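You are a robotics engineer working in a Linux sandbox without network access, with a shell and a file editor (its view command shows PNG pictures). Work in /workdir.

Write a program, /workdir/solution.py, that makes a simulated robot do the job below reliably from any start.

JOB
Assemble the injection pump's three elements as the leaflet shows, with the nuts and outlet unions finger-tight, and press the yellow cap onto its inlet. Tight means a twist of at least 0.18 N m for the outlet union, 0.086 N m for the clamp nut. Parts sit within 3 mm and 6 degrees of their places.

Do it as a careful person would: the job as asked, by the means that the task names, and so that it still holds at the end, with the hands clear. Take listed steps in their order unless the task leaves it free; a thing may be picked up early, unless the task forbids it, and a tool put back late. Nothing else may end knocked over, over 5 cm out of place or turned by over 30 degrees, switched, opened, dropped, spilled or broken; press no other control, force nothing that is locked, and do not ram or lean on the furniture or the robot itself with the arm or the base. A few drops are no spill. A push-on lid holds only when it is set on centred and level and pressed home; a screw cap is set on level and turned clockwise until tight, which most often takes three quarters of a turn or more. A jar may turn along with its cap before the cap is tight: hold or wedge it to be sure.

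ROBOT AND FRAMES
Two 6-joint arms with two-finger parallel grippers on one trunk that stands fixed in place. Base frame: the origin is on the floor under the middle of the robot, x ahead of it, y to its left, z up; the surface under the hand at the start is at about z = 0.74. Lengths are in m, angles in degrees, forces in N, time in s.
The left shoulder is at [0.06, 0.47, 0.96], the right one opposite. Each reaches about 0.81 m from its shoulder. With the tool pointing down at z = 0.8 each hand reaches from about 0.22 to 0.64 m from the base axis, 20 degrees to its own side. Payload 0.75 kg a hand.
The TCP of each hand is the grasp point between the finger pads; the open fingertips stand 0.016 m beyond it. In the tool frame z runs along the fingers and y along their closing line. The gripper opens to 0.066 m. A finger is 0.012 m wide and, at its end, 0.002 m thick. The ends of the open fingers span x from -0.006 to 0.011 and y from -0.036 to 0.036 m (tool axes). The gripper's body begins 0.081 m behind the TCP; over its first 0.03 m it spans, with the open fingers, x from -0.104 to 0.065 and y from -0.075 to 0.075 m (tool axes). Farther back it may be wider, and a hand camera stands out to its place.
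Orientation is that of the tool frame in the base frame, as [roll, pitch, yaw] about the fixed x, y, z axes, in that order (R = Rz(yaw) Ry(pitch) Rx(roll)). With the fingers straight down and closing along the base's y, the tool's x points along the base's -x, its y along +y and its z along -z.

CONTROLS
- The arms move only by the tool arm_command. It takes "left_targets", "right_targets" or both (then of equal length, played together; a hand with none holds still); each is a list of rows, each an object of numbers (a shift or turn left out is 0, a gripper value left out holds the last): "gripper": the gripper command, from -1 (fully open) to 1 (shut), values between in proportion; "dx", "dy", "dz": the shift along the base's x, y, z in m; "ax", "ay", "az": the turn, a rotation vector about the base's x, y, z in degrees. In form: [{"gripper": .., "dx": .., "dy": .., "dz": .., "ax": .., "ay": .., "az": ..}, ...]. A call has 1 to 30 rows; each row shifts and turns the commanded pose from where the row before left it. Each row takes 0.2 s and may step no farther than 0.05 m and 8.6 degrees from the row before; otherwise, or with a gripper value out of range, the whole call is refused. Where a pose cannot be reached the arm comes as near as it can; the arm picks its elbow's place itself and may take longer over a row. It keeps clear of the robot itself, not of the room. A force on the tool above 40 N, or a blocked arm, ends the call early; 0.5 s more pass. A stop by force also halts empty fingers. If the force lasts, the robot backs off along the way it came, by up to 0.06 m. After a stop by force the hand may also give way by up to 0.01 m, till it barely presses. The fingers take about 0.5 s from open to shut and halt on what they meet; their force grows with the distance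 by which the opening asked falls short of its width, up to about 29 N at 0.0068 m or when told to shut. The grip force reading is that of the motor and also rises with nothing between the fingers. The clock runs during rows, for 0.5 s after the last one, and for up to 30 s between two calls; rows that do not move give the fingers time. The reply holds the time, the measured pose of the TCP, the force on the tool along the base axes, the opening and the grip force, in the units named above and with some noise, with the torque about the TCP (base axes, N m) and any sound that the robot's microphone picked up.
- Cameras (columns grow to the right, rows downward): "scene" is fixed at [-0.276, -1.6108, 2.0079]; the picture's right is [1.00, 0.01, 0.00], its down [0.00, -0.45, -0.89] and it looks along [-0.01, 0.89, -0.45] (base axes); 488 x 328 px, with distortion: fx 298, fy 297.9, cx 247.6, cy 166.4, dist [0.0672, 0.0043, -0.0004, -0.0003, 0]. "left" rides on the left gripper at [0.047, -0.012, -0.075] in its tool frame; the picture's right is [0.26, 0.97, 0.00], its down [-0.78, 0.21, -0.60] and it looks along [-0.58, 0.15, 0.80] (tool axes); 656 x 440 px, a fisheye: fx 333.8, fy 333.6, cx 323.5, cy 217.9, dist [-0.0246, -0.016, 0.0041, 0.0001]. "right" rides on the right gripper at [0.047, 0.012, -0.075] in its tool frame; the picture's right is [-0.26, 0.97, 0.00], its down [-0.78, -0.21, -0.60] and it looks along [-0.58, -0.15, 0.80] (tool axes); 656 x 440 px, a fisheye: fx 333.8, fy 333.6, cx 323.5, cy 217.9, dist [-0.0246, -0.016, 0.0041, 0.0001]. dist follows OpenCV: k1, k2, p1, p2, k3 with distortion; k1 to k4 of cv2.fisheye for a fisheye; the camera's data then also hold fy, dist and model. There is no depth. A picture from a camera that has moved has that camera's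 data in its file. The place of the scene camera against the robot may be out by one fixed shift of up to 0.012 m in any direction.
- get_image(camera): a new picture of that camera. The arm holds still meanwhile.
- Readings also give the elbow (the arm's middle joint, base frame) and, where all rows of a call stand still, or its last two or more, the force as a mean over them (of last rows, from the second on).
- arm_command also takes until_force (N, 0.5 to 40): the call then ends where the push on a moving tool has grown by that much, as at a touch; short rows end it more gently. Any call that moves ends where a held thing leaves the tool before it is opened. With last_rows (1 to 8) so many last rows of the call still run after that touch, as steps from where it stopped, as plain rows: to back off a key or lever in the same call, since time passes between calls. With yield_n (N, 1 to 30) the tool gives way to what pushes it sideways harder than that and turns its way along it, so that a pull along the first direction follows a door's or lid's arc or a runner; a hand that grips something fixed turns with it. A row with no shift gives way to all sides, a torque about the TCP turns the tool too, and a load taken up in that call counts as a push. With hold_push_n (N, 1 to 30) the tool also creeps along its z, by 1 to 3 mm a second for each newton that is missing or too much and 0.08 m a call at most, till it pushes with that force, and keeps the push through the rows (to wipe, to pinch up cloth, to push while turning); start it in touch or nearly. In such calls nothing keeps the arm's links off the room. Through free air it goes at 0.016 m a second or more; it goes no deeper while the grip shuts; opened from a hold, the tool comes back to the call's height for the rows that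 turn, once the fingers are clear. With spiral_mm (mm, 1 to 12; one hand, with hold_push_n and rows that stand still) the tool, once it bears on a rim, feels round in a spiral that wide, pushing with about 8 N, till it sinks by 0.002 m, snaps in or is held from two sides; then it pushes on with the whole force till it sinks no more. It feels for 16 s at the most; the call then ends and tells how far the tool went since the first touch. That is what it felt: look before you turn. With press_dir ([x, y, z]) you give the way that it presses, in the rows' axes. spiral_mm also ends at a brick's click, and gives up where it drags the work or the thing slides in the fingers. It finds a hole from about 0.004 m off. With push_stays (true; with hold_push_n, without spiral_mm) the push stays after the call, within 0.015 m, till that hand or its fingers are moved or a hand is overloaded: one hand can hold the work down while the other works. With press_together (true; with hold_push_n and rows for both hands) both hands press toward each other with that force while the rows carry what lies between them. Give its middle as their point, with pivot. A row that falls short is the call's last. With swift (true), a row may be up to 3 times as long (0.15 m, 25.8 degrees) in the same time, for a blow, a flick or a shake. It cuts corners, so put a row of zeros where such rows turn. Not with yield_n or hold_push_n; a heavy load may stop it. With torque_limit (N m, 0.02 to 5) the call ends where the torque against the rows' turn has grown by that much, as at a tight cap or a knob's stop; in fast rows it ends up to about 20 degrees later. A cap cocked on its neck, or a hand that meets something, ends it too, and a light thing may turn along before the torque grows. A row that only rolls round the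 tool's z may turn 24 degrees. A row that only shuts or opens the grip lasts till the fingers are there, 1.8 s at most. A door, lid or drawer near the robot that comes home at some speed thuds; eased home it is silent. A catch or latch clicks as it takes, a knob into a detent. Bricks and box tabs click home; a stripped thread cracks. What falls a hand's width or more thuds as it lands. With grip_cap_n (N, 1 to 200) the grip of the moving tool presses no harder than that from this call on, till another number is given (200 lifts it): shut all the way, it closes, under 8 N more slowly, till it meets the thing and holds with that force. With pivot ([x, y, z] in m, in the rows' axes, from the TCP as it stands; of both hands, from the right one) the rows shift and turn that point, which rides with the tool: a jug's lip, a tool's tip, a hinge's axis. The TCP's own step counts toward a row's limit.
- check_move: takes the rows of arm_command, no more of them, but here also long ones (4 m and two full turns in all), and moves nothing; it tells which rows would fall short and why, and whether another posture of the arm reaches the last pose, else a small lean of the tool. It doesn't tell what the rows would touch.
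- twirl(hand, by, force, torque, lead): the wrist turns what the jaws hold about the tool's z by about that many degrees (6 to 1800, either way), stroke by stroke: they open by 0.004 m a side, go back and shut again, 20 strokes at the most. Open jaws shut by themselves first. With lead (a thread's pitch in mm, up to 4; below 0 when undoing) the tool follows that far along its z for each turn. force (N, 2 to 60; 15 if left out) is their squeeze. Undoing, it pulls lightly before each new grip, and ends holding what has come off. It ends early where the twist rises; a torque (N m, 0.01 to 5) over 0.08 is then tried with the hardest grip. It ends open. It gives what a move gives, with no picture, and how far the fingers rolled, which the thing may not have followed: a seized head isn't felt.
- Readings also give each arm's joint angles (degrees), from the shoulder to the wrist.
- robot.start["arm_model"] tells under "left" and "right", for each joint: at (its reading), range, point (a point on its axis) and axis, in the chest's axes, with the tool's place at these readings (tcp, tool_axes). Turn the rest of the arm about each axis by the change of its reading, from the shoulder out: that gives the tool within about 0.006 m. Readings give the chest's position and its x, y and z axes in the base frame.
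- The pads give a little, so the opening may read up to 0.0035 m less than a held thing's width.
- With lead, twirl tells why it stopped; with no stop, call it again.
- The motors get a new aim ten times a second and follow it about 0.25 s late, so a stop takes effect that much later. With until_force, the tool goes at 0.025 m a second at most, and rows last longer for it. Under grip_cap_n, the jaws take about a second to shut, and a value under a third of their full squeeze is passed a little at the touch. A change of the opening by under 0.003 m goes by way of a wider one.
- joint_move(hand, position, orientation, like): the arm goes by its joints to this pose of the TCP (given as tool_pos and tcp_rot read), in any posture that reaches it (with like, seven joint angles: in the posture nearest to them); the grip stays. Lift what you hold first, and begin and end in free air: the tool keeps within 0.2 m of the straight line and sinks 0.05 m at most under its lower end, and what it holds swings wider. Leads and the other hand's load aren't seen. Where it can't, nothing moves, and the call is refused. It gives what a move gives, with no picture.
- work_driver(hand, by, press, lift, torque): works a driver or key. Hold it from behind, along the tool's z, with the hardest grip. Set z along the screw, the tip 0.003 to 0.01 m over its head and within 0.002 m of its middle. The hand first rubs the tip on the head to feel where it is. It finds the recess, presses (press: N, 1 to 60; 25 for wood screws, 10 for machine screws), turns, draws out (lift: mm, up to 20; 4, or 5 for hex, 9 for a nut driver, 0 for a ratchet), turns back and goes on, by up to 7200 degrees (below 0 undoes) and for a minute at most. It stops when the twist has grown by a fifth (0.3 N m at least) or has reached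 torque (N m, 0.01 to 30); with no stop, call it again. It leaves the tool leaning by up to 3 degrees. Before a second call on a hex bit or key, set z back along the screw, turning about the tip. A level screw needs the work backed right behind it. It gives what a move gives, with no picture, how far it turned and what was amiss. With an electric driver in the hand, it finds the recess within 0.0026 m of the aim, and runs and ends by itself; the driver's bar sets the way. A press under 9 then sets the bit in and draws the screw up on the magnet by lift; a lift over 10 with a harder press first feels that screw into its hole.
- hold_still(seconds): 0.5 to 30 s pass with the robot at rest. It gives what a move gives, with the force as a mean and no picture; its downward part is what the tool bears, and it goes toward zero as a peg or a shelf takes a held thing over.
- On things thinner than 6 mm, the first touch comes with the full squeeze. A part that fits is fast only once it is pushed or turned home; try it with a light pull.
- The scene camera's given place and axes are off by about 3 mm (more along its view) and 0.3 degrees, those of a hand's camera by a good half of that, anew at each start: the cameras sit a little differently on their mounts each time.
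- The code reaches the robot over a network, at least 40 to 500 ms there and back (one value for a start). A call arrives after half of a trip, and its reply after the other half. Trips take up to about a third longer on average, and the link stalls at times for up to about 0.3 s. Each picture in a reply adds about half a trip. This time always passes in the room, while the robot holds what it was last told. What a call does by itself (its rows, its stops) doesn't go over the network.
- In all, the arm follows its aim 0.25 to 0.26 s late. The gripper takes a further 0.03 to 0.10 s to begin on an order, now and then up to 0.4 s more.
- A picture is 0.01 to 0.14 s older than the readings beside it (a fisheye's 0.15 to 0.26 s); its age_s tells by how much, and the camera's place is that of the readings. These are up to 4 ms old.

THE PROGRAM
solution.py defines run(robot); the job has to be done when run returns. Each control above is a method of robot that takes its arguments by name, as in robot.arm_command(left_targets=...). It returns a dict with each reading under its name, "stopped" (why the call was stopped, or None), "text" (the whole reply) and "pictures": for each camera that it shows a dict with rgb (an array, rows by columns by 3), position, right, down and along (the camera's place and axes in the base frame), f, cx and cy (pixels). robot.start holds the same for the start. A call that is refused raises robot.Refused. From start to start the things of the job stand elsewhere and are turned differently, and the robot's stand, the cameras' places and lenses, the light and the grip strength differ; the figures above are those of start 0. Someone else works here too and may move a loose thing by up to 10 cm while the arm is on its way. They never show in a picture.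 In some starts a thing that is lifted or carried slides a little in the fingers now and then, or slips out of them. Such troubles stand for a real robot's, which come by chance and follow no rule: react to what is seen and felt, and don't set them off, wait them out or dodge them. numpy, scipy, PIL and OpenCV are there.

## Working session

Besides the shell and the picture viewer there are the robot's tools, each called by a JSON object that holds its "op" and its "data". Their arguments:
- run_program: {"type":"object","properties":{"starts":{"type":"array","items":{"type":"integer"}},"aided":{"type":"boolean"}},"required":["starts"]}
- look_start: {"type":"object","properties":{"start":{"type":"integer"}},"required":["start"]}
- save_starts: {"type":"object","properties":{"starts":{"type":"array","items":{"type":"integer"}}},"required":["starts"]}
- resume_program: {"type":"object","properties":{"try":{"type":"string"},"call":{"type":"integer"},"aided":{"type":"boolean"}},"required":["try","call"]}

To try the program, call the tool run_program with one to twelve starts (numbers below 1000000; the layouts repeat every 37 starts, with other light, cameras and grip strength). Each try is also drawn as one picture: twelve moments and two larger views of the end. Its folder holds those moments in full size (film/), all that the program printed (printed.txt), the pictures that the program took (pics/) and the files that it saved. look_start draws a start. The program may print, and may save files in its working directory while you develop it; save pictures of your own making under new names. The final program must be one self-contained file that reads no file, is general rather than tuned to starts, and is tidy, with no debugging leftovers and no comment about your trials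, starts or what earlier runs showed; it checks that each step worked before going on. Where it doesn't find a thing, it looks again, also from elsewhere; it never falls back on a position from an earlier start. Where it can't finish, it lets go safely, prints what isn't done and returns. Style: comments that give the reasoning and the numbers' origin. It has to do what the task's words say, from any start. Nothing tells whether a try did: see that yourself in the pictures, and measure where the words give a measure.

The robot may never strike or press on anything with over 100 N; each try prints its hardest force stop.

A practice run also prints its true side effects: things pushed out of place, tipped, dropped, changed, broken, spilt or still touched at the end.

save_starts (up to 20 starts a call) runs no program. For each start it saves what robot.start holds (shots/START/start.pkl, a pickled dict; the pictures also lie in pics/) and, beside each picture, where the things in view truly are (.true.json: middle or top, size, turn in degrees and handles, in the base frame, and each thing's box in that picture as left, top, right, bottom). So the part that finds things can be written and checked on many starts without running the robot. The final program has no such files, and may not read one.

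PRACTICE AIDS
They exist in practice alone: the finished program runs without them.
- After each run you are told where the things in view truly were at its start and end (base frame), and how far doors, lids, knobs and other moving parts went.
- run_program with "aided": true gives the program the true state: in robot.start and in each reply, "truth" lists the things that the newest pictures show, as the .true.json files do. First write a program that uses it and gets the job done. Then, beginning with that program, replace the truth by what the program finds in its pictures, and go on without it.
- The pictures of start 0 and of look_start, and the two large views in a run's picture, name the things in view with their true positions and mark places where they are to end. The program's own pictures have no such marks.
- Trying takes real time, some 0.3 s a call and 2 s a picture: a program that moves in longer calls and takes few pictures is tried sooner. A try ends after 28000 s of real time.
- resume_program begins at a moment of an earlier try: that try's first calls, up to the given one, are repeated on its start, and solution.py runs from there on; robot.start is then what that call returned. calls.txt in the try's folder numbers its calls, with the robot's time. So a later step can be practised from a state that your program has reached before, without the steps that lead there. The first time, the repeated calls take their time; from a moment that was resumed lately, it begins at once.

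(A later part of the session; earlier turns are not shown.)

```bash
cd /workdir; cat src/70_job.py dev/harness.py
```

```text
# ---------------------------------------------------------------- the job

# The leaflet's order. The middle union goes first, while its neighbours are not yet in the way.
PLACES = ([Place(BARREL, 0, y, -36, entry=36, stop=0) for y in ELEMENTS]
          + [Place(PLATE, 0, 0, 7, entry=23, stop=5)]
          + [Place(NUT, 0, y, 13, entry=16, stop=8.7, pitch=1.25) for y in STUDS]
          + [Place(SEAT, 0, y, 11, entry=13, stop=5) for y in ELEMENTS]
          + [Place(VALVE, 0, y, 19, entry=14, stop=2) for y in ELEMENTS]
          + [Place(SPRING, 0, y, 40, entry=6, stop=0) for y in ELEMENTS[::-1]]
          + [Place(UNION, 0, y, 17, entry=41, stop=6, pitch=1.5) for y in (0, -50, 50)]
          + [Place(CAP, *INLET, -15, entry=13, stop=5)])


class Job(Hands):
    def bring(self, place):
        """Pick up a part for a place with an arm that can put it there. Gives the plan followed."""
        kind, home = place.kind, self.pump @ place.pose
        goal = lifted(home, 0 if place.pitch else place.stop)
        rise, sweep = place.entry + 12 * MM, STROKE if place.pitch else 0
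        for _ in range(4):
            parts = [part for part in self.loose if part.kind is kind]
            if not parts:
                raise Trouble('no %s was found' % kind.name)
            plan = best(self.plan(arm, part, goal, rise, sweep) for arm in self.arms.values() for part in parts)
            note('plan', plan.merit)
            if plan.merit < 2:
                detour = self.detour(parts)
                if detour.merit > max(plan.merit, 0):
                    self.set_down(self.fetch(detour), self.free_spot(), detour.heading)
                    continue
            if plan.merit < -3:
                break
            self.fetch(plan)
            return plan
        raise Trouble('no %s can be gripped' % kind.name)

    def detour(self, parts):
        """A plan to take one of these parts, or else a neighbour in its way, to the middle of the table."""
        def apart(one, other):
            return np.linalg.norm(one[:2, 3] - other[:2, 3])

        near = sorted((other for other in self.loose if other not in parts and not other.kind.holder),
                      key=lambda other: min(apart(other.pose, part.pose) for part in parts))
        for chosen in ([part for part in parts if part.kind is not PLATE], near[:1]):
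            plan = best(self.plan(arm, part, self.free_spot(part), anyhow=True) for arm in self.arms.values()
                        for part in chosen if apart(part.pose, self.free_spot(part)) > 30 * MM)
            if plan.merit > 0:
                break
        return plan

    def screw(self, arm, place, home, plan):
        """Start the held part on its thread, and turn it until it is tight and seen to be down."""
        kind, height = place.kind, place.stop
        arm.follow(arm.path_for(self.holding(arm, lifted(home, height - 3 * MM), plan.heading - share * STROKE / 2)
                                for share in eased(8)))
        arm.held = None
        for _ in range(4):
            tight = self.run_down(arm, place, home, plan.lean, plan.heading, height)
            self.let_go(arm, kind)
            seen = self.locate(arm.look(), place)
            if seen is None or tight and seen[2, 3] < place.pose[2, 3] + 1.5 * MM:
                return
            height = max(seen[2, 3] - place.pose[2, 3], 0)
            arm.glide(pinch(kind, lifted(home, height), leaning(plan.heading, plan.lean)), 7 * MM)
        raise Trouble('the %s does not come tight' % kind.name)

    def snap_on(self, arm):
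        """Press the cap until it is heard to snap home."""
        for force in (3, 6, 10):
            if 'snap' not in arm.heard:
                arm.press(force)
                note('pressed', force, arm.heard)
        self.let_go(arm, CAP)
        note('heard', arm.heard)
        return arm.heard.rfind('snap') > arm.heard.rfind('pop')

    def confirm(self, arm, place, fast=True):
        """See that a part which was let go sits in its place. One that sits high counts as loose again."""
        kind, seen = place.kind, None
        for look in (lambda: self.watch(arm) if kind is PLATE else arm.look(), lambda: self.step_back(arm, place)):
            seen = self.locate(look(), place)
            if seen is not None and fast and np.linalg.norm(gap(seen, place.pose)[:3]) < 2.8 * MM:
                self.add_built(Part(kind, pose(place.pose[:3, 3], rot_z(yaw_of(seen) * (not kind.keyed)))))
                return
        if seen is not None:
            self.loose.append(Part(kind, upright(self.pump @ seen)))
        raise Trouble('the %s is not in its place' % kind.name)

    def step_back(self, arm, place):
        """A picture of a place from another side."""
        middle = apply(self.pump @ place.pose, place.kind.height * UP)
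        heading = bearing(arm.hand, middle) + MIRROR[arm.hand] * 15 * DEG
        return self.pictures(self.use(arm.hand), [facing(middle, heading, 35 * DEG, 0, 0.19)])[0]

    def attempt(self, place):
        plan = self.bring(place)
        arm, fast = plan.arm, True
        arm.heard = ''
        home = self.insert(arm, place, plan.heading)
        if place.pitch:
            self.screw(arm, place, home, plan)
        elif place.kind is CAP:
            fast = self.snap_on(arm)
        else:
            self.let_go(arm, place.kind)
        self.confirm(arm, place, fast)

    def clear_hands(self):
        """After trouble: put down what is still held, and get the hands away from whatever they were at."""
        for arm in self.arms.values():
            if arm.parked:
                continue
            held, arm.held = arm.held, None
            if held:
                arm.jaws(0)
            if held and arm.width > EMPTY:
                arm.held = held
            else:
                self.focus = apply(arm.tool, PAD) if held else self.focus
                arm.jaws(min(arm.width + SPARE, FULL_OPENING))
            arm.glide(lifted(arm.tool, 50 * MM) if arm.held else backed(arm.tool, 40 * MM), 4 * MM)
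        for arm in self.arms.values():
            if arm.held:
                spot = self.free_spot()
                self.set_down(self.use(arm.hand), spot, bearing(arm.hand, spot[:3, 3]))

    def mount(self, place):
        for again in range(5):
            try:
                if again:
                    self.clear_hands()
                if again or not any(part.kind is place.kind for part in self.loose):
                    self.hunt(self.focus)
                return self.attempt(place)
            except Trouble as trouble:
                print('%s: %s' % (place.name, trouble))
                note_trouble(self)
        raise Trouble('the %s could not be fitted' % place.name)


def run(robot):
    job, places = Job(robot), list(PLACES)
    try:
        job.survey()
        job.hunt(job.focus)
        while places:
            job.mount(places[0])
            places.pop(0)
    except Trouble as trouble:
        print('Stopped: %s. Not done: %s.' % (trouble, ', '.join(place.name for place in places)))
import sys; sys.path[:0]=['/workdir','/workdir/dev']
import pickle,time,io,os,json,traceback
import lib
from lib import *
np.set_printoptions(precision=2,suppress=True,linewidth=170)
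U6=np.repeat([1000,1/DEG],3)
TRUE_PUMP=np.array([0.565,0.030,0.863])
class Tap:
    """logs every call; pictures go to separate files"""
    cur=None
    def __init__(s,robot,n=0):
        s._r=robot; s.start=robot.start; s.Refused=robot.Refused; s.log=[]; s.t0=time.time(); s.state=robot.start; s.n=n; s.truth={}; s.wait=0; s.pics=0; Tap.cur=s
    def __getattr__(s,name):
        f=getattr(s._r,name)
        def g(**k):
            t=time.time()
            try: r=f(**k)
            except s.Refused as e: s.n+=1; note('REFUSED',name,str(e)[:200]); raise
            s.n+=1; s.wait+=time.time()-t
            if 'left_tool_pos' in r: s.state=r
            if name=='get_image': s.last=r; s.pics+=1
            if r.get('heard') or r.get('stopped') or any('reach' in a for a in r): note('!!',name,r.get('heard'),r.get('stopped'),[a for a in r if 'reach' in a])
            s.log.append((s.n,name,{a:(b if not a.endswith('targets') else np.array([list(x.values()) for x in b],np.float32)) for a,b in k.items()},{a:b for a,b in r.items() if a not in('pictures','text') or (a=='text' and r.get('stopped'))},time.time()-t)); return r
        return g
    def save(s): pickle.dump(s.log,open('log.pkl','wb')); print('wall %.0f (robot %.0f) cpu %.0f calls %d pics %d'%(time.time()-s.t0,s.wait,time.process_time(),s.n,s.pics))
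KN={k.name:k for k in KINDS}
def pid(o):
    if isinstance(o,Tap): return 'robot'
    if isinstance(o,Kind): return 'kind:'+o.name
    for k in KINDS:
        if o is k.holder: return 'hold:'+k.name
class P(pickle.Pickler): persistent_id=staticmethod(pid)
def dump(o,f):
    with open(f,'wb') as h: P(h).dump(o)
def undump(f,robot=None):
    u=pickle.Unpickler(open(f,'rb')); u.persistent_load=lambda p: robot if p=='robot' else KN[p[5:]] if p[:4]=='kind' else KN[p[5:]].holder; return u.load()
def checkpoint(job,name,R): dump((R.n,job),'ck_%s.pkl'%name); note('== ck',name,'call',R.n,'t',R.state.get('t'),'wall',int(time.time()-R.t0))
def resume(robot,name=None):
    """finds the newest checkpoint of this start whose readings match robot.start"""
    import glob
    if not robot.start.get('t'): return Tap(robot),None,None
    st=os.getcwd().split('_')[-1]; best=None
    for f in sorted(glob.glob('/workdir/runs/*_%s/ck_%s.pkl'%(st,name or '*')),key=os.path.getmtime,reverse=True)[:300]:
        R=Tap(robot)
        try: n,job=undump(f,R)
        except Exception as e: continue
        rep=max((a.reply for a in job.arms.values()),key=lambda r:r['t'])
        d=max(np.abs(np.array(rep[h+'_tool_pos'])-robot.start[h+'_tool_pos']).max() for h in HANDS)*1000+abs(rep['t']-robot.start['t'])/max(10,0.03*rep['t'])
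        if best is None or d<best[0]-0.3: best=(d,f,R,n,job)
    if best is None or best[0]>8: raise SystemExit('no checkpoint for t=%s %s'%(robot.start['t'],best and best[:2]))
    d,f,R,n,job=best; R.n=n; Tap.cur=R; print('resumed from',f[14:],'%.1f'%d)
    job.__class__=Job
    class Z: start=pickle.load(open('/workdir/shots/0/start.pkl','rb'))
    for k,v in Job(Z).__dict__.items(): job.__dict__.setdefault(k,v)
    for a in job.arms.values():
        for k,v in Arm(Z,a.hand).__dict__.items(): a.__dict__.setdefault(k,v)
        a.read(robot.start); a.aim=None; a.trim=np.zeros(6)
    return R,job,os.path.basename(f)[3:-4]
_look=Arm.look
def look(self):
    v=_look(self); R=self.robot
    if isinstance(R,Tap):
        v.n=R.n; v.truth=R.last.get('truth'); J=getattr(Tap,'job',None)
        os.makedirs('v',exist_ok=True); dump(dict(hand=self.hand,picture=v.picture,camera=v.camera,clear=np.packbits(v.clear),q=v.q,tool=self.tool,width=self.width,held=self.held,truth=v.truth,mount=self.mount,
            world=J and (J.pump,J.loose,J.built,J.racks)),'v/%04d.pkl'%R.n)
    return v
Arm.look=look
def loadview(run,n):
    import glob
    d=undump(glob.glob(f'/workdir/runs/{run}*/v/%04d.pkl'%n if '_' not in run else f'/workdir/runs/{run}/v/%04d.pkl'%n)[0]); v=View(d['picture'],d['camera']); v.clear=np.unpackbits(d['clear']).reshape(440,656)
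    for k in ('hand','q','tool','width','held','truth','mount','world'): setattr(v,k,d.get(k))
    v.n=n; return v
def viewlist(run):
    import glob
    return sorted(int(os.path.basename(f)[:4]) for f in glob.glob(f'/workdir/runs/{run}*/v/*.pkl' if '_' not in run else f'/workdir/runs/{run}/v/*.pkl'))
def truth(v,name):
    T=v.reply.get('truth') if isinstance(v,Arm) else getattr(v,'truth',None)
    return [(t['centre'],t['yaw'],t.get('tilt'),t['foot_top_z']) for t in (T or []) if name.split()[-1] in t['name'].split()[-1]]
def fmt(x): return ('%.2f'%x if abs(x)>0.07 or x==0 else '%.4f'%x) if isinstance(x,float) else '['+' '.join('%.1f'%y for y in x.round(1)+0)+']' if isinstance(x,np.ndarray) else str(x)
OUT=[None]
def note(*w):
    line='%s '%(Tap.cur.n if Tap.cur else '')+' '.join(map(fmt,w))
    if OUT[0]: OUT[0].write(line+'\n'); OUT[0].flush()
    else: print(line)
def Truth(v,kind,placed,B):
    """true centre minus that of this pose (mm, pump axes); true yaw, tilt; true foot height over the pump's top"""
    T=truth(v,kind.name)
    if not T: return 'T-'
    q=apply(inverse(B.pump),apply(placed,kind.height/2*UP))+TRUE_PUMP
    t=min(T,key=lambda t:np.linalg.norm(np.array(t[0])-q)); d=(np.array(t[0])-q)*1000
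    return 'T%s y%d t%s z%d'%(fmt(d),t[1],t[2],round((t[3][0]-TRUE_PUMP[2])*1000)) if np.linalg.norm(d)<130 else 'T--'
def note_trouble(B):
    note('TROUBLE',traceback.format_exc().strip().split('\n')[-1][:200],[l.split(' in ')[-1] for l in traceback.format_exc().split('\n') if 'File' in l])
    if Tap.cur: checkpoint(B,'trouble%d'%Tap.cur.n,Tap.cur)
lib.note=note; lib.U6=U6; lib.Truth=Truth; lib.note_trouble=note_trouble
def full(robot,only=None):
    """the whole job, going on after failures"""
    OUT[0]=open('notes.txt','w'); R,B,name=resume(robot); failed=[]
    try:
        if B is None:
            Tap.job=B=Job(R); B.todo=list(range(len(PLACES))); B.survey(); B.hunt(B.focus); note('missing',[k.name for k in B.missing()]); checkpoint(B,'survey',R)
        Tap.job=B
        if not hasattr(B,'todo'): B.todo=list(range(len(B.built),len(PLACES)))
        if name and name.startswith('trouble'): B.clear_hands(); B.hunt(B.focus)
        while B.todo:
            k=B.todo[0]; place=PLACES[k]
            if (only is None or k in only) and not any(f.kind is PLATE and place.kind is NUT or np.allclose(f.pose[:2,3],place.pose[:2,3]) and f.kind is not PLATE and place.kind is not PLATE for f in failed):
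                note('-----',place.name)
                try: B.mount(place)
                except Exception as e:
                    print('FAILED',place.name,repr(e)[:150]); note('FAILED',traceback.format_exc()); failed.append(place)
                    if not any(p.kind is place.kind for p in B.loose): place.kind.count-=1
                    try: B.clear_hands()
                    except Exception as e: note('FAILED to clear',repr(e))
                    if len(failed)>3: break
            B.todo.pop(0); checkpoint(B,'p%02d'%k,R)
        for a in B.arms.values(): B.park(a)
        print('built',len(B.built))
    finally: R.save()
_search=Bench.search
def search(self,views):
    import fcntl
    with open('/tmp/search%d.lock'%(os.getpid()%3),'w') as f:
        fcntl.flock(f,fcntl.LOCK_EX); return _search(self,views)
Bench.search=search
```

```bash
cd /workdir; cat src/50_bench.py src/55_plan.py
```

```text
# ---------------------------------------------------------------- the bench: what stands where, and ways between

def room(points, bodies, enough):
    """Per set of points (last axes: points, xyz), the distance to the table or the nearest body, up to enough."""
    flat = points.reshape(-1, 3)
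    least = np.minimum(flat[:, 2] - TABLE, enough)
    lowest, low, high = flat[:, 2].min(), flat[:, :2].min(0), flat[:, :2].max(0)
    for prisms, placed in bodies:
        for prism in prisms:
            if isinstance(prism, Mark) or placed[2, 3] + prism.high + enough < lowest:
                continue
            middle, reach = placed[:2, :2] @ prism.at + placed[:2, 3], prism.extent + enough
            if np.all((low - reach < middle) & (middle < high + reach)):
                near = np.flatnonzero(flat[:, 2] < placed[2, 3] + prism.high + enough)
                near = near[np.abs(flat[near, :2] - middle).max(1) < reach]
                least[near] = np.minimum(least[near], prism.distance(apply(inverse(placed), flat[near])))
    return least.reshape(points.shape[:-1]).min(-1)


def comfortable(q):
    """Whether a posture keeps off the joint stops, the straight elbow and the straight wrist."""
    return q is not None and bool(np.all((q > np.radians([-160, -95, 33, -165, 12, -165]))
                                         & (q < np.radians([160, 67, 170, 165, 120, 165]))))


def facing(target, heading, lean, roll, distance):
    """A tool pose from which the camera sees the target just below the fingertips."""
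    axes = leaning(heading, lean) @ rot_z(roll)
    return pose(target - axes @ (distance * rot_y(-18 * DEG)[:, 2] + [0.047, 0, -0.075]), axes)


class Bench:
    """What the robot knows of the table, and moves that keep clear of it all."""

    def __init__(self, robot):
        self.arms = {hand: Arm(robot, hand) for hand in HANDS}
        self.calibration = Calibration(self.arms.values())
        self.loose, self.racks = [], []
        self.built = []                 # parts on the pump, with poses in the pump's frame
        self.assembly = PUMP            # the pump with these, as one shape
        self.focus = np.array([0.5, 0, TABLE])      # where the work last was, and a search begins

    @property
    def pump(self):
        return self.calibration.pump

    def add_built(self, part):
        """Only parts that fit snugly give edges to go by; the others are just in the way."""
        self.built.append(part)
        self.assembly = self.assembly + [prism.moved(part.pose, plain=part.kind not in (BARREL, SEAT))
                                         for prism in part.kind.shape]

    def bodies(self, but=None):
        return (([] if self.pump is None else [(self.assembly, self.pump)]) + self.racks
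                + [(part.kind.shape, part.pose) for part in self.loose if part is not but])

    def room_along(self, arm, tools, opening):
        points = gripper_points(round(opening, 3))
        if arm.held:
            points = np.vstack([points, apply(arm.held.pose, arm.held.kind.points)])
        return room(np.array([apply(tool, points) for tool in tools]), self.bodies(), 30 * MM)

    def use(self, hand):
        """The arm of this hand, once the other one is out of its way."""
        self.park(self.other(self.arms[hand]))
        return self.arms[hand]

    def other(self, arm):
        return self.arms[HANDS[arm.hand == 'left']]

    def park(self, arm):
        if not arm.parked:
            self.travel(arm, pose(SHOULDER[arm.hand] * [0, 0.9, 0] + [0.28, 0, TABLE + 0.29], leaning(0, 0)))
            arm.parked = True

    def travel(self, arm, tool, opening=None):
        """Swing to a pose by the joints, in as high an arc as it takes to clear everything."""
        goal, start, arcs = arm.path_for([tool])[0], arm.q, []
        for rise in np.array([0, 3, 6, 10, 15, 21, 28]) * DEG:
            share = eased(int((np.abs(goal - start).max() + 2 * rise) / (6 * DEG)) + 4)[:, None]
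            across = share ** 2 * (3 - 2 * share) if rise else share
            path = start + across * (goal - start) - rise * np.sin(np.pi * share) * np.eye(6)[1]
            tools = [arm.tool_at(q, arm.errors) for q in np.vstack([start, path])]
            free = self.room_along(arm, tools, max(arm.width, opening or 0))
            places = np.array([each[:3, 3] for each in tools])
            # 25 mm of room for the arm's lag, except near the ends, where it moves slowly.
            needed = np.minimum.reduce([free[end] - 2 * MM + 0.2 * np.linalg.norm(places - places[end], axis=1)
                                        for end in (0, -1)])
            arcs.append(((free - np.minimum(needed, 25 * MM)).min(), path))
            if arcs[-1][0] >= 0:
                break
        spare, path = max(arcs, key=lambda arc: arc[0])
        higher = lifted(arm.tool, 50 * MM)
        if spare < 0 and higher[2, 3] < TABLE + 0.2 and comfortable(arm.joints_for(higher)):
            arm.glide(higher)
            return self.travel(arm, tool, opening)
        note('travel short of room', spare / MM) if spare < 0 else None
        arm.opening, arm.trim = arm.opening if opening is None else opening, np.zeros(6)
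        arm.follow(path)

    def survey_poses(self, hand, shifted=False):
        """Views from 0.2 m over the arm's side of the table: high enough for the tallest thing."""
        side = -MIRROR[hand]
        spots = [(0.38, 0.22, 0), (0.38, 0.39, 0), (0.48, 0.39, 5), (0.58, 0.39, 12), (0.58, 0.22, 15), (0.48, 0.21, 5)]
        if shifted:
            spots = [(0.33, 0.08, 0), (0.33, 0.3, 0), (0.42, 0.49, 0), (0.56, 0.48, 10), (0.62, 0.31, 20), (0.52, 0.3, 5)]
        return [pose([x, side * y, TABLE + 0.21], leaning(0, lean * DEG)) for x, y, lean in spots]

    def pictures(self, arm, tools):
        views = []
        for tool in tools:
            self.travel(arm, tool, FULL_OPENING)
            views.append(arm.look())
        return views

    def sight_pump(self, arm, view):
        """Calibrate on one more picture of the bare pump."""
        view.camera = arm.tool_at(view.q, arm.errors) @ arm.mount
        fit = spot_pump(view, self.pump)
        if fit:
            self.calibration.add(arm, view, fit)
            self.calibration.solve(afresh=True)
        return bool(fit)

    def calibrate(self, hand):
        """Survey one side of the table and calibrate that arm on the pump. Gives the survey's views."""
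        arm, side = self.use(hand), -MIRROR[hand]
        views = self.pictures(arm, self.survey_poses(hand))
        if not arm.measure_mount(views):
            views += self.pictures(arm, self.survey_poses(hand, shifted=True))
            arm.measure_mount(views)
        views += self.pictures(arm, [pose([0.38, 0.07 * side, TABLE + 0.23], leaning(0, 0))])
        for x, y, heading in ((0.47, 0.1, -15), (0.4, 0.05, -30), (0.5, 0.25, -10), (0.45, -0.02, -45)):
            if self.pump is None:
                tool = pose([x, y * side, TABLE + 0.28], leaning(heading * side * DEG, 27 * DEG))
                self.sight_pump(arm, self.pictures(arm, [tool])[0])
        if self.pump is None:
            raise Trouble('the pump was not found')
        # Widely different wrist postures tell the joints' offsets apart.
        middle, missed, seen = self.pump[:3, 3], [], 0
        for swing, lean, roll in ((0, 35, -35), (28, 44, 0), (-18, 46, -10), (-25, 38, 30), (15, 38, 30), (10, 42, -20)):
            tool = facing(middle, bearing(hand, middle) + side * swing * DEG, lean * DEG, side * roll * DEG, 0.215)
            if seen < 4 and comfortable(arm.joints_for(tool)):
                missed += self.pictures(arm, [tool])
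                # A picture that gave nothing may do so now that the camera's pose is known better.
                left = [view for view in missed[::-1] if not self.sight_pump(arm, view)]
                seen, missed = seen + len(missed) - len(left), left
        if seen < 3:
            raise Trouble('the %s arm could not be calibrated on the pump' % hand)
        return views

    def survey(self):
        views = {hand: self.calibrate(hand) for hand in HANDS}
        for hand, arm in self.arms.items():
            for view in views[hand]:
                view.camera = arm.tool_at(view.q, arm.errors) @ arm.mount
        self.search(views['left'] + views['right'])

    def missing(self):
        """Per kind, how many parts are unaccounted for."""
        known = self.loose + self.built + [arm.held for arm in self.arms.values() if arm.held]
        counts = {kind: kind.count - sum(part.kind is kind for part in known) for kind in KINDS}
        return {kind: count for kind, count in counts.items() if count > 0}

    def search(self, views):
        scan = Scan(views, self.pump)
        for prisms, placed in [(part.kind.shape + part.kind.holder, part.pose) for part in self.loose]:
            scan.exclude(prisms, placed)
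        for kind, count in self.missing().items():
            for part in scan.find(kind, count):
                note('found', kind.name, part.pose[:3, 3] / MM) if self.built else None
                self.loose.append(part)
                if kind.holder:
                    self.racks.append((kind.holder, part.pose))

    def hunt(self, near):
        """Look for what is missing, in ever more pictures, beginning with those nearest to a point."""
        posts = [(hand, tool) for hand in HANDS for tool in self.survey_poses(hand) + self.survey_poses(hand, True)]
        posts.sort(key=lambda post: np.linalg.norm(post[1][:2, 3] - near[:2] - [0.02, 0]))
        views = []
        for batch in (posts[:4], posts[4:12], posts[12:]):
            if self.missing():
                for hand, tool in sorted(batch, key=lambda post: post[0]):
                    views += self.pictures(self.use(hand), [tool])
                self.search(views)


# ---------------------------------------------------------------- choosing how to grip

SPARE = 14 * MM         # how much wider than a part the jaws open
STAND_OFF = 65 * MM     # from here the camera sees a part whole, just below the fingertips
STROKE = 60 * DEG       # from one pair of a hexagon's flats to the next

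# grip: the tool's pose in the part's frame. heading: the tool's at the goal, None where the part's turn is set.
Plan = collections.namedtuple('Plan', 'merit arm part grip lean heading')


def best(plans):
    return max(plans, key=lambda plan: plan.merit, default=Plan(-np.inf, *[None] * 5))


def pinch(kind, placed, axes):
    """The tool pose with these axes whose pads hold a part at its grip height."""
    return pose(apply(placed, kind.grip * UP) - axes @ PAD, axes)


def backed(tool, distance):
    return tool @ pose((0, 0, -distance))


def upright(placed):
    return pose(placed[:3, 3], rot_z(yaw_of(placed)))


def heading_of(tool):
    return np.arctan2(-tool[0, 1], tool[1, 1])


def plate_grips():
    """Grips across the plate between two of its holes, each with what speaks against it.

    The hand leans along the plate, and a little to the side to keep the shoulder off its stop."""
    for offset, lean, side in itertools.product((-22, -25), (46, 42, 50), (12, 8, 16, 20)):
        grip = pose((0, offset * MM, PLATE.grip), rot_y(-side * DEG) @ leaning(90 * DEG, lean * DEG)) @ pose(-PAD)
        yield grip, (abs(offset + 22) + abs(lean - 46) + abs(side - 12)) / 3


class Planner(Bench):
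    """Rates ways to pick a part up and put it down."""

    def clearance(self, tools, opening, but=None):
        points = gripper_points(round(opening, 3))
        return room(np.array([apply(tool, points) for tool in tools]), self.bodies(but), 8 * MM).min()

    def merit(self, arm, tools, opening, but=None):
        """How good a set of poses is: room for the gripper up to 8 mm, and elbow and wrist well bent."""
        joints = list(itertools.takewhile(comfortable, map(arm.joints_for, tools)))
        if len(joints) < len(tools):
            return -np.inf
        return (self.clearance(tools, opening, but) / MM + min(min(q[2] for q in joints) / DEG - 50, 0) / 5
                + min(min(q[4] for q in joints) / DEG - 30, 0) / 8)

    def rate(self, arm, part, tool, rise=45 * MM, sweep=0):
        """Merit of a grip, with the ways there and away and with a sweep round the part's axis."""
        pad = pose(apply(tool, PAD))
        tools = [tool, backed(tool, 20 * MM), backed(tool, STAND_OFF), lifted(tool, rise)]
        tools += [pad @ pose(axes=rot_z(share * sweep)) @ inverse(pad) @ tool
                  for share in (-0.5, -0.25, 0.25, 0.5) if sweep]
        swing = wrap(heading_of(tool) - bearing(arm.hand, tool[:3, 3])) * (part.kind is not PLATE)
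        return self.merit(arm, tools, part.kind.width + SPARE, part) - abs(swing) / (40 * DEG)

    def picks(self, arm, part, lean, anyhow):
        """Tool poses that pick a part up, each with what speaks against it.

        The jaws should meet a hexagon's flats. Just to move it, a union's collar or nipple will do as well."""
        kind, ahead = part.kind, bearing(arm.hand, part.pose[:3, 3])
        around = ahead + np.arange(-100, 101, 12.5) * DEG
        ways = [(0, heading, 0) for heading in around]
        if kind.period == STROKE:
            flats = ahead + wrap(yaw_of(part.pose) - ahead, STROKE) + np.arange(-2, 3) * STROKE
            ways = [(0, heading, 0) for heading in flats]
            if anyhow and kind is UNION:
                ways += [(up * MM, heading, against) for heading in around for up, against in ((10, 2), (23, 4))]
            elif anyhow:
                ways += [(0, heading + askew * DEG, 4) for heading in flats for askew in (-14, 14)]
        return [(pinch(kind, lifted(part.pose, up), leaning(heading, lean)), against) for up, heading, against in ways]

    def plan(self, arm, part, goal, rise=30 * MM, sweep=0, anyhow=False):
        """The best way for an arm to take a part to a goal. Its merit is below zero if there is no good one."""
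        def option(pick, put, against, grip, lean, heading):
            return Plan(min(pick, put) + (pick + put) / 4 - against, arm, part, grip, lean, heading)

        kind, options = part.kind, []
        if kind.keyed:      # of its two like ends, let the one point ahead that needs less turning
            part.pose = part.pose @ pose(axes=rot_z(np.pi * round(wrap(yaw_of(goal) - yaw_of(part.pose)) / np.pi)))
        if kind is PLATE:
            return best(option(self.rate(arm, part, part.pose @ grip), self.rate(arm, part, goal @ grip, rise) + 5,
                               against, grip, 0, None) for grip, against in plate_grips())
        for lean in np.arange(15, 56, 5) * DEG:
            against = lean / (15 * DEG) - 2     # the steeper the camera looks down, the better it sees into holes
            headings = bearing(arm.hand, goal[:3, 3]) + np.arange(-40, 41, 5 if kind.keyed else 10) * DEG
            tools = [pinch(kind, goal, leaning(heading, lean)) for heading in headings]
            puts = np.array([self.rate(arm, part, tool, rise, sweep) for tool in tools])
            if kind.keyed:
                grips = [(inverse(goal) @ tool, put) for tool, put in zip(tools, puts) if put > -3]
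                options += [option(self.rate(arm, part, part.pose @ grip), put, against, grip, lean, None)
                            for grip, put in grips]
            elif puts.max() > -3:
                options += [option(self.rate(arm, part, tool), puts.max(), against + more, inverse(part.pose) @ tool,
                                   lean, headings[puts.argmax()]) for tool, more in self.picks(arm, part, lean, anyhow)]
        return best(options)

    def free_spot(self, but=None):
        """A bare spot on the table in front of the pump, where both arms reach well."""
        def clearance(spot):
            return min([0.09] + [np.linalg.norm(part.pose[:2, 3] - spot[:2, 3]) - part.kind.radius
                                 for part in self.loose if part is not but])

        spots = [pose((x, y, TABLE), self.pump[:3, :3]) for y in (0.02, -0.02, 0.06, -0.07, 0.11, -0.12)
                 for x in (0.38, 0.35)]
        return upright(max(spots, key=clearance))
```

```bash
cd /workdir; cat src/20_shape.py src/22_view.py src/24_fit.py src/26_models.py
```

```text
# ---------------------------------------------------------------- shapes and their visible edges

def along_line(a, b, spacing):
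    count = int(np.linalg.norm(b - a) / spacing + 0.7)
    return (a + np.outer(np.arange(count) + 0.5, b - a) / max(count, 1),
            np.tile((b - a) / np.linalg.norm(b - a), (count, 1)))


def along_ring(centre, radius, z, spacing):
    a = np.linspace(0, 2 * np.pi, max(8, int(2 * np.pi * radius / spacing)), endpoint=False)
    c, s = np.cos(a), np.sin(a)
    return np.c_[centre[0] + radius * c, centre[1] + radius * s, z + 0 * a], np.c_[-s, c, 0 * a]


class Prism:
    """An upright round or convex prism, perhaps with round holes. Built in mm, kept in m."""

    def __init__(self, low, high, diameter=None, corners=None, at=(0, 0), holes=(), rims=(True, True), sides=True):
        self.low, self.high, self.at = low * MM, high * MM, np.array(at, float) * MM
        self.radius = None if diameter is None else diameter * MM / 2
        self.corners = None if corners is None else np.array(corners, float) * MM + self.at
        self.holes = [(np.array([x, y]) * MM + self.at, d * MM / 2) for x, y, d in holes]
        self.rims, self.sides = rims, sides     # which of its edges show clearly in pictures
        self.extent = self.radius or np.linalg.norm(self.corners - self.at, axis=1).max()
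        if corners is not None:
            self.runs = np.roll(self.corners, -1, 0) - self.corners
            self.normals = self.runs[:, ::-1] * [1, -1] / np.linalg.norm(self.runs, axis=1)[:, None]
            self.levels = (self.normals * self.corners).sum(1)

    def moved(self, placed, plain=False):
        """A copy for another frame, in which this one's stands upright. A plain copy is only in the way."""
        def flat(points):
            return np.asarray(points) @ placed[:2, :2].T / MM

        return Prism((self.low + placed[2, 3]) / MM, (self.high + placed[2, 3]) / MM,
                     self.radius and 2 * self.radius / MM, None if self.radius else flat(self.corners - self.at),
                     flat(self.at) + placed[:2, 3] / MM,
                     [(*flat(centre - self.at), 2 * radius / MM) for centre, radius in self.holes],
                     (False, False) if plain else self.rims, self.sides and not plain)

    def edges(self, eye, spacing):
        """Points and tangents along its rims, creases and outline as seen from eye."""
        out = []
        for z in itertools.compress((self.low, self.high), self.rims):
            if self.radius:
                out.append(along_ring(self.at, self.radius, z, spacing))
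            else:
                out += [along_line(np.r_[c, z], np.r_[c + run, z], spacing) for c, run in zip(self.corners, self.runs)]
            out += [along_ring(centre, radius, z, spacing) for centre, radius in self.holes]
        uprights = []
        if self.sides and self.radius:
            d = eye[:2] - self.at
            if np.linalg.norm(d) > self.radius:
                swing = np.arccos(self.radius / np.linalg.norm(d))
                uprights = [self.at + self.radius * np.array([np.cos(a), np.sin(a)])
                            for a in np.arctan2(d[1], d[0]) + np.array([swing, -swing])]
        elif self.sides:
            facing = self.normals @ eye[:2] > self.levels
            sharp = (self.normals * np.roll(self.normals, 1, 0)).sum(1) < np.cos(40 * DEG)
            uprights = self.corners[(facing != np.roll(facing, 1)) | (facing & sharp)]
        return out + [along_line(np.r_[foot, self.low], np.r_[foot, self.high], spacing) for foot in uprights]

    def hides(self, points, eye, skin=0.15 * MM):
        """Whether it lies between each point and the eye; the skin keeps its own edges in sight."""
        ray = eye - points + 1e-12

        def within(centre, radius):
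            d = points[:, :2] - centre
            a, b = (ray[:, :2] ** 2).sum(1), (d * ray[:, :2]).sum(1)
            root = np.sqrt(np.maximum(b * b - a * ((d * d).sum(1) - radius ** 2), 0))
            return (-b - root) / a, (-b + root) / a

        ends = (np.array([[self.low + skin], [self.high - skin]]) - points[:, 2]) / ray[:, 2]
        enter, leave = np.maximum(ends.min(0), 0), np.minimum(ends.max(0), 1)
        if self.radius:
            first, last = within(self.at, self.radius - skin)
        else:
            rate = ray[:, :2] @ self.normals.T + 1e-15
            cross = (self.levels - skin - points[:, :2] @ self.normals.T) / rate
            first, last = np.where(rate < 0, cross, -9).max(1), np.where(rate > 0, cross, 9).min(1)
        enter, leave = np.maximum(enter, first), np.minimum(leave, last)
        hidden = enter < leave
        for centre, radius in self.holes:
            first, last = within(centre, radius + skin)
            hidden &= (enter < first) | (leave > last)
        return hidden

    def distance(self, points):
        """About how far each point lies outside it (holes left aside)."""
        if self.radius:
            aside = np.linalg.norm(points[..., :2] - self.at, axis=-1) - self.radius
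        else:
            aside = (points[..., :2] @ self.normals.T - self.levels).max(-1)
        beyond = np.maximum(self.low - points[..., 2], points[..., 2] - self.high)
        return np.hypot(np.maximum(aside, 0), np.maximum(beyond, 0)) + np.minimum(np.maximum(aside, beyond), 0)


class Mark:
    """A line drawn on a shape, through corners given in mm. It hides nothing."""

    def __init__(self, corners):
        self.corners = np.array(corners, float) * MM

    def edges(self, eye, spacing):
        return [along_line(a, b, spacing) for a, b in zip(self.corners, self.corners[1:])]

    def hides(self, points, eye):
        return np.zeros(len(points), bool)

    def distance(self, points):
        return np.full(points.shape[:-1], np.inf)


def oblong(length, width, radius=0):
    """Corners, anticlockwise, of a rectangle with rounded corners."""
    steps = np.linspace(0, np.pi / 2, 5 if radius else 1)
    return [(sx * (length / 2 - radius) + radius * np.cos(a + k * np.pi / 2),
             sy * (width / 2 - radius) + radius * np.sin(a + k * np.pi / 2))
            for k, (sx, sy) in enumerate([(1, 1), (-1, 1), (-1, -1), (1, -1)]) for a in steps]


def hexagon(across_flats):
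    return [across_flats / np.sqrt(3) * np.array([np.cos(a), np.sin(a)]) for a in np.arange(6) * np.pi / 3]


def hidden_by(prisms, placed, points, eye):
    back = inverse(placed)
    points, eye = apply(back, points), apply(back, eye)
    hidden = np.zeros(len(points), bool)
    for prism in prisms:
        hidden |= prism.hides(points, eye)
    return hidden


def visible_edges(prisms, eye, spacing):
    """Edge points and tangents, in the shape's own frame, that the shape itself leaves in sight."""
    pieces = [piece for prism in prisms for piece in prism.edges(eye, spacing)]
    points, tangents = (np.vstack(column) for column in zip(*pieces))
    seen = ~hidden_by(prisms, np.eye(4), points, eye)
    return points[seen], tangents[seen]


def lozenge(middle, end, reach):
    """Outline round a middle circle and two smaller ones at x = +-reach (diameters)."""
    flank = np.arccos((middle - end) / 2 / reach)
    half = [(reach + end / 2 * np.cos(a), end / 2 * np.sin(a)) for a in np.linspace(-flank, flank, 9)]
    half += [(middle / 2 * np.cos(a), middle / 2 * np.sin(a)) for a in np.linspace(flank, np.pi - flank, 5)]
    return np.vstack([half, -np.array(half)])


# ---------------------------------------------------------------- pictures

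class View:
    """A fisheye picture with the camera's pose and the pixels that show the scene."""

    def __init__(self, picture, camera):
        self.picture, self.camera = picture, camera
        self.rgb = picture['rgb']
        self.focal = np.array([picture['f'], picture['fy']])
        self.centre = np.array([picture['cx'], picture['cy']])
        self.bend = np.r_[picture['dist'][::-1], 1.0]
        self.smooth = cv2.GaussianBlur(np.float32(self.rgb), (0, 0), 0.6)
        self.uncover()

    def uncover(self):
        rows, columns = np.indices(self.rgb.shape[:2])
        # The lens circle darkens the corners from about 335 px off the middle.
        self.clear = (np.hypot(columns - self.centre[0], rows - self.centre[1]) < 335).astype(np.uint8)
        self.clear[:3] = self.clear[-3:] = self.clear[:, :3] = self.clear[:, -3:] = 0

    def pixels(self, local):
        """Pixels of points given in the camera's frame."""
        off = np.hypot(local[..., 0], local[..., 1]) + 1e-12
        angle = np.minimum(np.arctan2(off, local[..., 2]), 1.6)
        return local[..., :2] * (angle * np.polyval(self.bend, angle ** 2) / off)[..., None] * self.focal + self.centre

    def project(self, points):
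        return self.pixels(apply(inverse(self.camera), points))

    def rays(self, pixels):
        flat = (np.asarray(pixels) - self.centre) / self.focal
        off = np.linalg.norm(flat, axis=-1) + 1e-12
        angle = off
        for _ in range(6):
            angle = off / np.polyval(self.bend, angle ** 2)
        local = np.concatenate([flat * (np.sin(angle) / off)[..., None], np.cos(angle)[..., None]], -1)
        return local @ self.camera[:3, :3].T

    def on_level(self, pixels, height):
        rays, eye = self.rays(pixels), self.camera[:3, 3]
        return eye + rays * ((height - eye[2]) / np.minimum(rays[..., 2], -1e-3))[..., None]

    @staticmethod
    def sample(image, pixels, how=cv2.INTER_LINEAR):
        flat = np.asarray(pixels, np.float32).reshape(-1, 2)
        padded = np.zeros((-(-max(len(flat), 1) // 512) * 512, 2), np.float32)
        padded[:len(flat)] = flat
        values = cv2.remap(image, padded.reshape(-1, 512, 2), None, how)
        return values.reshape(len(padded), -1)[:len(flat)].reshape(np.shape(pixels)[:-1] + image.shape[2:])

    def shows(self, pixels):
        return self.sample(self.clear, pixels, cv2.INTER_NEAREST) > 0

    def table_colour(self):
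        """The commonest colour where the picture looks down on the table's level."""
        pixels = np.mgrid[0:self.rgb.shape[1]:12, 0:self.rgb.shape[0]:12].reshape(2, -1).T
        pixels = pixels[self.shows(pixels) & (self.rays(pixels)[:, 2] < -0.45)]
        colours = self.sample(self.smooth, pixels)
        coolness = np.log((colours[:, 2] + 8) / (colours[:, 0] + 8))
        return np.median(colours[coolness >= np.median(coolness)], 0)

    def normals(self, points, tangents):
        pixels = self.project(points)
        along = self.project(points + 0.1 * MM * tangents) - pixels
        along /= np.linalg.norm(along, axis=-1, keepdims=True) + 1e-12
        return pixels, along[..., ::-1] * [1, -1]

    def steps(self, pixels, normals, reach, keep=3):
        """The strongest colour steps across each edge point: offset (px), contrast and brighter side."""
        across = np.arange(-reach - 1.5, reach + 1.6, 0.5)
        spots = (pixels[:, None, None] + across[:, None, None] * normals[:, None, None]
                 + np.array([-1.0, 0.0, 1.0])[:, None] * (normals[:, ::-1] * [1, -1])[:, None, None])
        profile = self.sample(self.smooth, spots, cv2.INTER_CUBIC).mean(2)
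        change = profile[:, 2:] - profile[:, :-2]
        size = np.linalg.norm(change, axis=-1) / np.sqrt(3)
        left, middle, right = size[:, :-2], size[:, 1:-1], size[:, 2:]
        peak = np.where((middle >= left) & (middle > right) & self.shows(spots[:, 2:-2, 1]), middle, 0)
        fine = across[2:-2] + 0.25 * (left - right) / np.minimum(left - 2 * middle + right, -1e-6)
        best = np.argsort(-peak, axis=1)[:, :keep]
        return [np.take_along_axis(a, best, 1) for a in (fine, peak, np.sign(change.sum(-1))[:, 1:-1])]

    def cover(self, points, margin):
        """Blank out the convex body spanned by these points (camera frame), and margin px round it."""
        mix = np.linspace(0, 1, 9)[:, None, None, None]
        chords = (mix * points[:, None] + (1 - mix) * points[None]).reshape(9, -1, 3)
        chords[..., 2] = np.maximum(chords[..., 2], 1 * MM)
        hull = cv2.convexHull(np.round(self.pixels(chords.reshape(-1, 3))).astype(np.int32))
        cv2.fillConvexPoly(self.clear, hull, 0)
        cv2.polylines(self.clear, [hull], True, 0, 2 * margin + 1)


def edge_rows(view, prisms, placed, others=()):
    """Edge points that the view should show: world points, pixels and picture normals."""
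    eye = view.camera[:3, 3]
    spacing = 3.0 * np.linalg.norm(eye - placed[:3, 3]) / view.focal[0]
    points, tangents = visible_edges(prisms, apply(inverse(placed), eye), spacing)
    points, tangents = apply(placed, points), tangents @ placed[:3, :3].T
    pixels, normals = view.normals(points, tangents)
    seen = view.shows(pixels)
    for their_prisms, their_pose in others:
        seen[seen] = ~hidden_by(their_prisms, their_pose, points[seen], eye)
    return points[seen], pixels[seen], normals[seen]


def pixel_rates(view, points, normals, origin):
    """How far each edge point moves across its edge (px) per twist of the body about origin."""
    pixels = view.project(points)
    slope = np.stack([((view.project(points + d) - pixels) * normals).sum(1) for d in np.eye(3) * 1e-5], 1) / 1e-5
    return np.hstack([slope, np.cross(points - origin, slope)])


def firmness(contrast):
    """Trust in a colour step, 0 to 1: grain makes steps of up to about 3 grey levels per pixel."""
    return contrast ** 2 / (contrast ** 2 + 6.0 ** 2)


class Fit:
    """A body's pose refined until its edges lie on colour steps in one or more views."""

    def __init__(self, views, prisms, start, prior, others=(), reaches=(5, 3, 2, 2), centre=None):
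        """prior is the information (inverse covariance) of the twist away from centre (or start)."""
        self.pose, self.match, self.count, self.information = start, 0.0, 0, np.zeros((6, 6))
        centre = start if centre is None else centre
        bleed = 0.0     # bright sides bleed over dark ones by a part of a pixel
        for reach in reaches:
            found = []
            for view in views:
                points, pixels, normals = edge_rows(view, prisms, self.pose, others)
                if len(points):
                    found.append([pixel_rates(view, points, normals, self.pose[:3, 3]),
                                  *view.steps(pixels, normals, reach)])
            if not found:
                return
            rates, offsets, contrast, side = (np.vstack(column) for column in zip(*found))
            trust, away, step = firmness(contrast), gap(self.pose, centre), np.zeros(6)
            for spread in np.geomspace(0.6 * reach, max(0.55, 0.2 * reach), 6):
                misses = offsets + bleed * side - (rates @ step)[:, None]
                weights = trust / (1 + (misses / spread) ** 2) ** 2
                best = np.arange(len(rates)), weights.argmax(1)
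                rows = np.c_[rates, -side[best]]
                # Errors along one edge go together, so a point counts for less than its own scatter.
                normal = rows.T @ (rows * weights[best][:, None]) / 1.0 ** 2
                pull = rows.T @ (weights[best] * offsets[best]) / 1.0 ** 2
                normal[6, 6] += 1 / 0.3 ** 2
                whole = normal.copy()
                whole[:6, :6] += prior
                pull[:6] -= prior @ away
                *step, bleed = np.linalg.solve(whole, pull)
                step = np.array(step)
            self.pose = nudge(self.pose, step)
        self.information = normal[:6, :6] - np.outer(normal[:6, 6], normal[6, :6]) / normal[6, 6]
        self.count = len(rates)
        self.match = float((trust * np.exp(-0.5 * (misses / 0.8) ** 2)).max(1).mean())

    def sure(self, match, count):
        return self.match >= match and self.count >= count


def firm(shift, tilt, spin=None):
    """Information of a pose known to these standard errors; shift may be one per axis."""
    return np.diag(1 / np.r_[np.ones(3) * shift, tilt, tilt, tilt if spin is None else spin] ** 2)


def about(information, axes, lever):
    """Information given in these axes about a point at lever from a body's origin, restated for Fit."""
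    move = np.kron(np.eye(2), axes.T)
    move[:3, 3:] = axes.T @ np.cross(np.eye(3), lever).T
    return move.T @ information @ move



# ---------------------------------------------------------------- the gripper, the pump and its parts

FULL_OPENING = 66 * MM
PAD = np.array([3.5, 0, 13]) * MM       # the middle of the fingertips, where they pinch
TABLE = 0.74


def finger_edges(width):
    """The two long edges and the end of each finger's inner face, in the tool frame."""
    edges = [[(9.2, 3.8, 12.3), (13.9, 13.8, -10.9)], [(-3.4, 0.4, 11.4), (-20.5, 5.1, -36.3)],
             [(1.4, -0.1, 16.4), (6.1, 0, 16.7)]]
    return [Mark((np.array(edge) + [0, width / MM / 2, 0]) * [1, side, 1]) for edge in edges for side in (-1, 1)]


def finger_hulls(width):
    """Convex pieces of both fingers in the tool frame, as the hand cameras show them."""
    blade = [(x, y, 14.7) for x in (-1.2, 8.7) for y in (0.3, 1.6)]
    blade += [(18.5, 5.5, -33), (18.5, 24.5, -33), (-22, 6.5, -42), (-22, 27, -42)]
    blade += [(x, y, -58) for x in (-27, 18) for y in (8.2, 27)]
    knuckle = [(16.5 + 10 * np.cos(a), y, -48 + 10 * np.sin(a)) for a in np.arange(12) * np.pi / 6 for y in (7, 28)]
    root = list(itertools.product((-22, 20), (8.5, 29), (-56, -82)))
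    return [(np.array(piece) * MM + [0, width / 2, 0]) * [1, side, 1]
            for piece in (blade, knuckle, root) for side in (-1, 1)]


@functools.lru_cache
def gripper_points(opening):
    """Points all over the gripper's edges in the tool frame, to test for room."""
    boxes = [((-22, 22), (-75, 75), (-103, -78)),       # rail
             ((35, 66), (-28, 28), (-105, -72)),        # hand camera, on either hand
             ((-125, -40), (-25, 25), (-145, -92)),     # housing on the other side
             ((-42, 25), (-30, 30), (-200, -103))]      # wrist
    hulls = finger_hulls(opening) + [np.array(list(itertools.product(*box))) * MM for box in boxes]
    points = np.vstack([np.linspace(a, b, int(np.linalg.norm(b - a) / (7 * MM)) + 2)
                        for hull in hulls for a, b in itertools.combinations(hull, 2)])
    cells = points / np.where(points[:, 2:] > -25 * MM, 3 * MM, 12 * MM)
    return points[np.unique(np.round(cells), axis=0, return_index=True)[1]]


# The pump's frame lies in the middle of its top face, with y along the row of elements.
ELEMENTS = (-50, 0, 50)
STUDS = (-90, 90)
PUMP_HEIGHT = 124 * MM
PLAIN = dict(rims=(False, False), sides=False)     # in the way, but with no sharp edges to go by
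INLET = (-58, 72)
PUMP_BODY = [Prism(-124, -118, corners=oblong(156, 306), at=(0, -17.5), **PLAIN),
             Prism(-116, -8, corners=oblong(70, 208), **PLAIN),
             Prism(-116, -42, corners=oblong(86, 208), **PLAIN),
             Prism(-116, -14, corners=oblong(88, 55), at=(0, -131.5), **PLAIN),
             Prism(-95, -55, corners=oblong(50, 40), at=(-60, -22), **PLAIN),
             Prism(-95, -50, corners=oblong(40, 40), at=(0, 124), **PLAIN)]
PUMP = [Prism(-20, 0, corners=oblong(63.1, 204.3, 5.3), holes=[(0, y, 25) for y in ELEMENTS],
              rims=(False, True), sides=False),
        *[Prism(0, 7.7, 17.7, at=(0, y)) for y in STUDS],
        *[Prism(7.7, 27.2, 7.6, at=(0, y)) for y in STUDS],
        *[Prism(0, 6, 5.8, at=(x, y), rims=(False, False)) for x in (-21, 21) for y in ELEMENTS],
        Mark([(-35.4, y, z) for y, z in ((47.5, -8.4), (-91.2, -8.4), (-91.2, -36.9), (47.5, -36.9), (47.5, -8.4))]),
        Mark([(-35.4, y, z) for y, z in ((13.1, -13.3), (-57.1, -13.3), (-57.1, -33.3), (13.1, -33.3), (13.1, -13.3))]),
        Prism(-3, -2, 11.5, at=INLET, holes=[(0, 0, 5.5)], rims=(False, True), sides=False),
        Prism(-16.4, -3, 13.8, at=INLET, rims=(False, False)),
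        Prism(-22, -16.4, corners=np.fliplr(hexagon(18.8))[::-1], at=INLET),
        Prism(-50, -22, 26, at=INLET, **PLAIN),
        *PUMP_BODY]

class Kind:
    """A kind of part: its shape, how it stands and how it is gripped. Given in mm, kept in m."""

    def __init__(self, name, count, shape, rest, grip, width, look, mass=0.02, period=0, holder=(), sign=None):
        self.name, self.count, self.shape, self.holder = name, count, shape, list(holder)
        self.mass = mass
        self.sign = sign or shape + self.holder     # what to look for while its turn is unknown
        self.rest = rest * MM           # height of its foot above the table
        self.grip = grip * MM           # height above its foot at which the pads hold it
        self.width = width * MM         # and its width there
        self.look = np.array(look)      # ranges of its warmth and brightness, see Scan.tint
        self.period = period * DEG      # the turn after which it looks the same; 0 if round
        self.keyed = period == 180      # whether its turn matters on the pump
        self.height = max(prism.high for prism in shape)
        self.radius = max(prism.extent for prism in shape)
        self.points = np.vstack([points for prism in shape for points, _ in prism.edges(UP + [1, 0, 0], 6 * MM)]
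                                + [along_ring((0, 0), shape[0].radius or MM, 0, 6 * MM)[0]])


TOP, LOW, BARE = dict(rims=(False, True)), dict(rims=(True, False)), dict(rims=(False, False))
BARREL = Kind('barrel', 3, [Prism(0, 35, 22, **BARE),
                            Prism(35, 43, corners=lozenge(32, 15, 21), holes=[(x, 0, 6.8) for x in (-21, 21)]),
                            Prism(43, 60, 30, holes=[(0, 0, 22.4)], **TOP)],
              rest=6, grip=54, width=30, look=((-1, 1), (-3, -0.7)), mass=0.22, period=180,
              holder=[Prism(-6, 24, corners=oblong(45, 58), **PLAIN)],
              sign=[Prism(43, 60, 30, holes=[(0, 0, 22.4)], **TOP)])
PLATE = Kind('clamp plate', 1, [Prism(0, 6, corners=oblong(43.5, 203.5, 7.4),
                                      holes=[(0, y, 33.6) for y in ELEMENTS] + [(0, y, 11) for y in STUDS])],
             rest=16, grip=-1, width=44, look=((-1, 2), (-1, 1)), mass=0.3, period=180,
             holder=[Prism(-16, -1, corners=oblong(36, 160), **PLAIN)],
             sign=[Prism(0, 6, 60, holes=[(0, 0, 33.6)], **TOP)])
NUT = Kind('clamp nut', 2, [Prism(0, 1.5, 18.8), Prism(1.5, 10.8, corners=hexagon(13.7), holes=[(0, 0, 8.75)])],
           rest=0, grip=10.5, width=13.5, look=((-0.2, 0.35), (-0.4, 0.5)), period=60)
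SEAT = Kind('valve seat', 3, [Prism(0, 5.4, 21.75), Prism(5.4, 21.6, 14.7, holes=[(0, 0, 9.7)])],
            rest=0, grip=20, width=15, look=((-0.2, 0.35), (-0.4, 0.5)))
VALVE = Kind('delivery valve', 3, [Prism(0, 15, 7.1, **BARE), Prism(15, 21.1, 11.6), Prism(21.1, 26.8, 6, **TOP)],
             rest=6, grip=20.5, width=12, look=((-0.2, 0.55), (-0.1, 1)),
             holder=[Prism(-6, 10, corners=oblong(28, 36), **PLAIN)])
SPRING = Kind('delivery spring', 3, [Prism(0, 17, 11.3, holes=[(0, 0, 9.3)])], rest=6, grip=15.5, width=12,
              look=((-0.2, 0.9), (-2, -0.35)))
UNION = Kind('outlet union', 3, [Prism(0, 7.7, 21.5, **LOW), Prism(7.7, 29.7, corners=hexagon(25.9)),
                                 Prism(29.7, 42.3, 21.8), Prism(42.3, 57, 13.7, **BARE),
                                 Prism(57, 58, 11.6, holes=[(0, 0, 2.5)], sides=False, **TOP)],
             rest=0, grip=29, width=26, look=((0.45, 3), (-0.5, 1)), mass=0.14, period=60)
CAP = Kind('dust cap', 1, [Prism(0, 15.3, 19.9)], rest=0, grip=10, width=20, look=((0.45, 3), (0.05, 1)))
# In the order of search: what is found easily is kept out of the search for the rest.
KINDS = (BARREL, UNION, PLATE, CAP, SEAT, NUT, SPRING, VALVE)
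```

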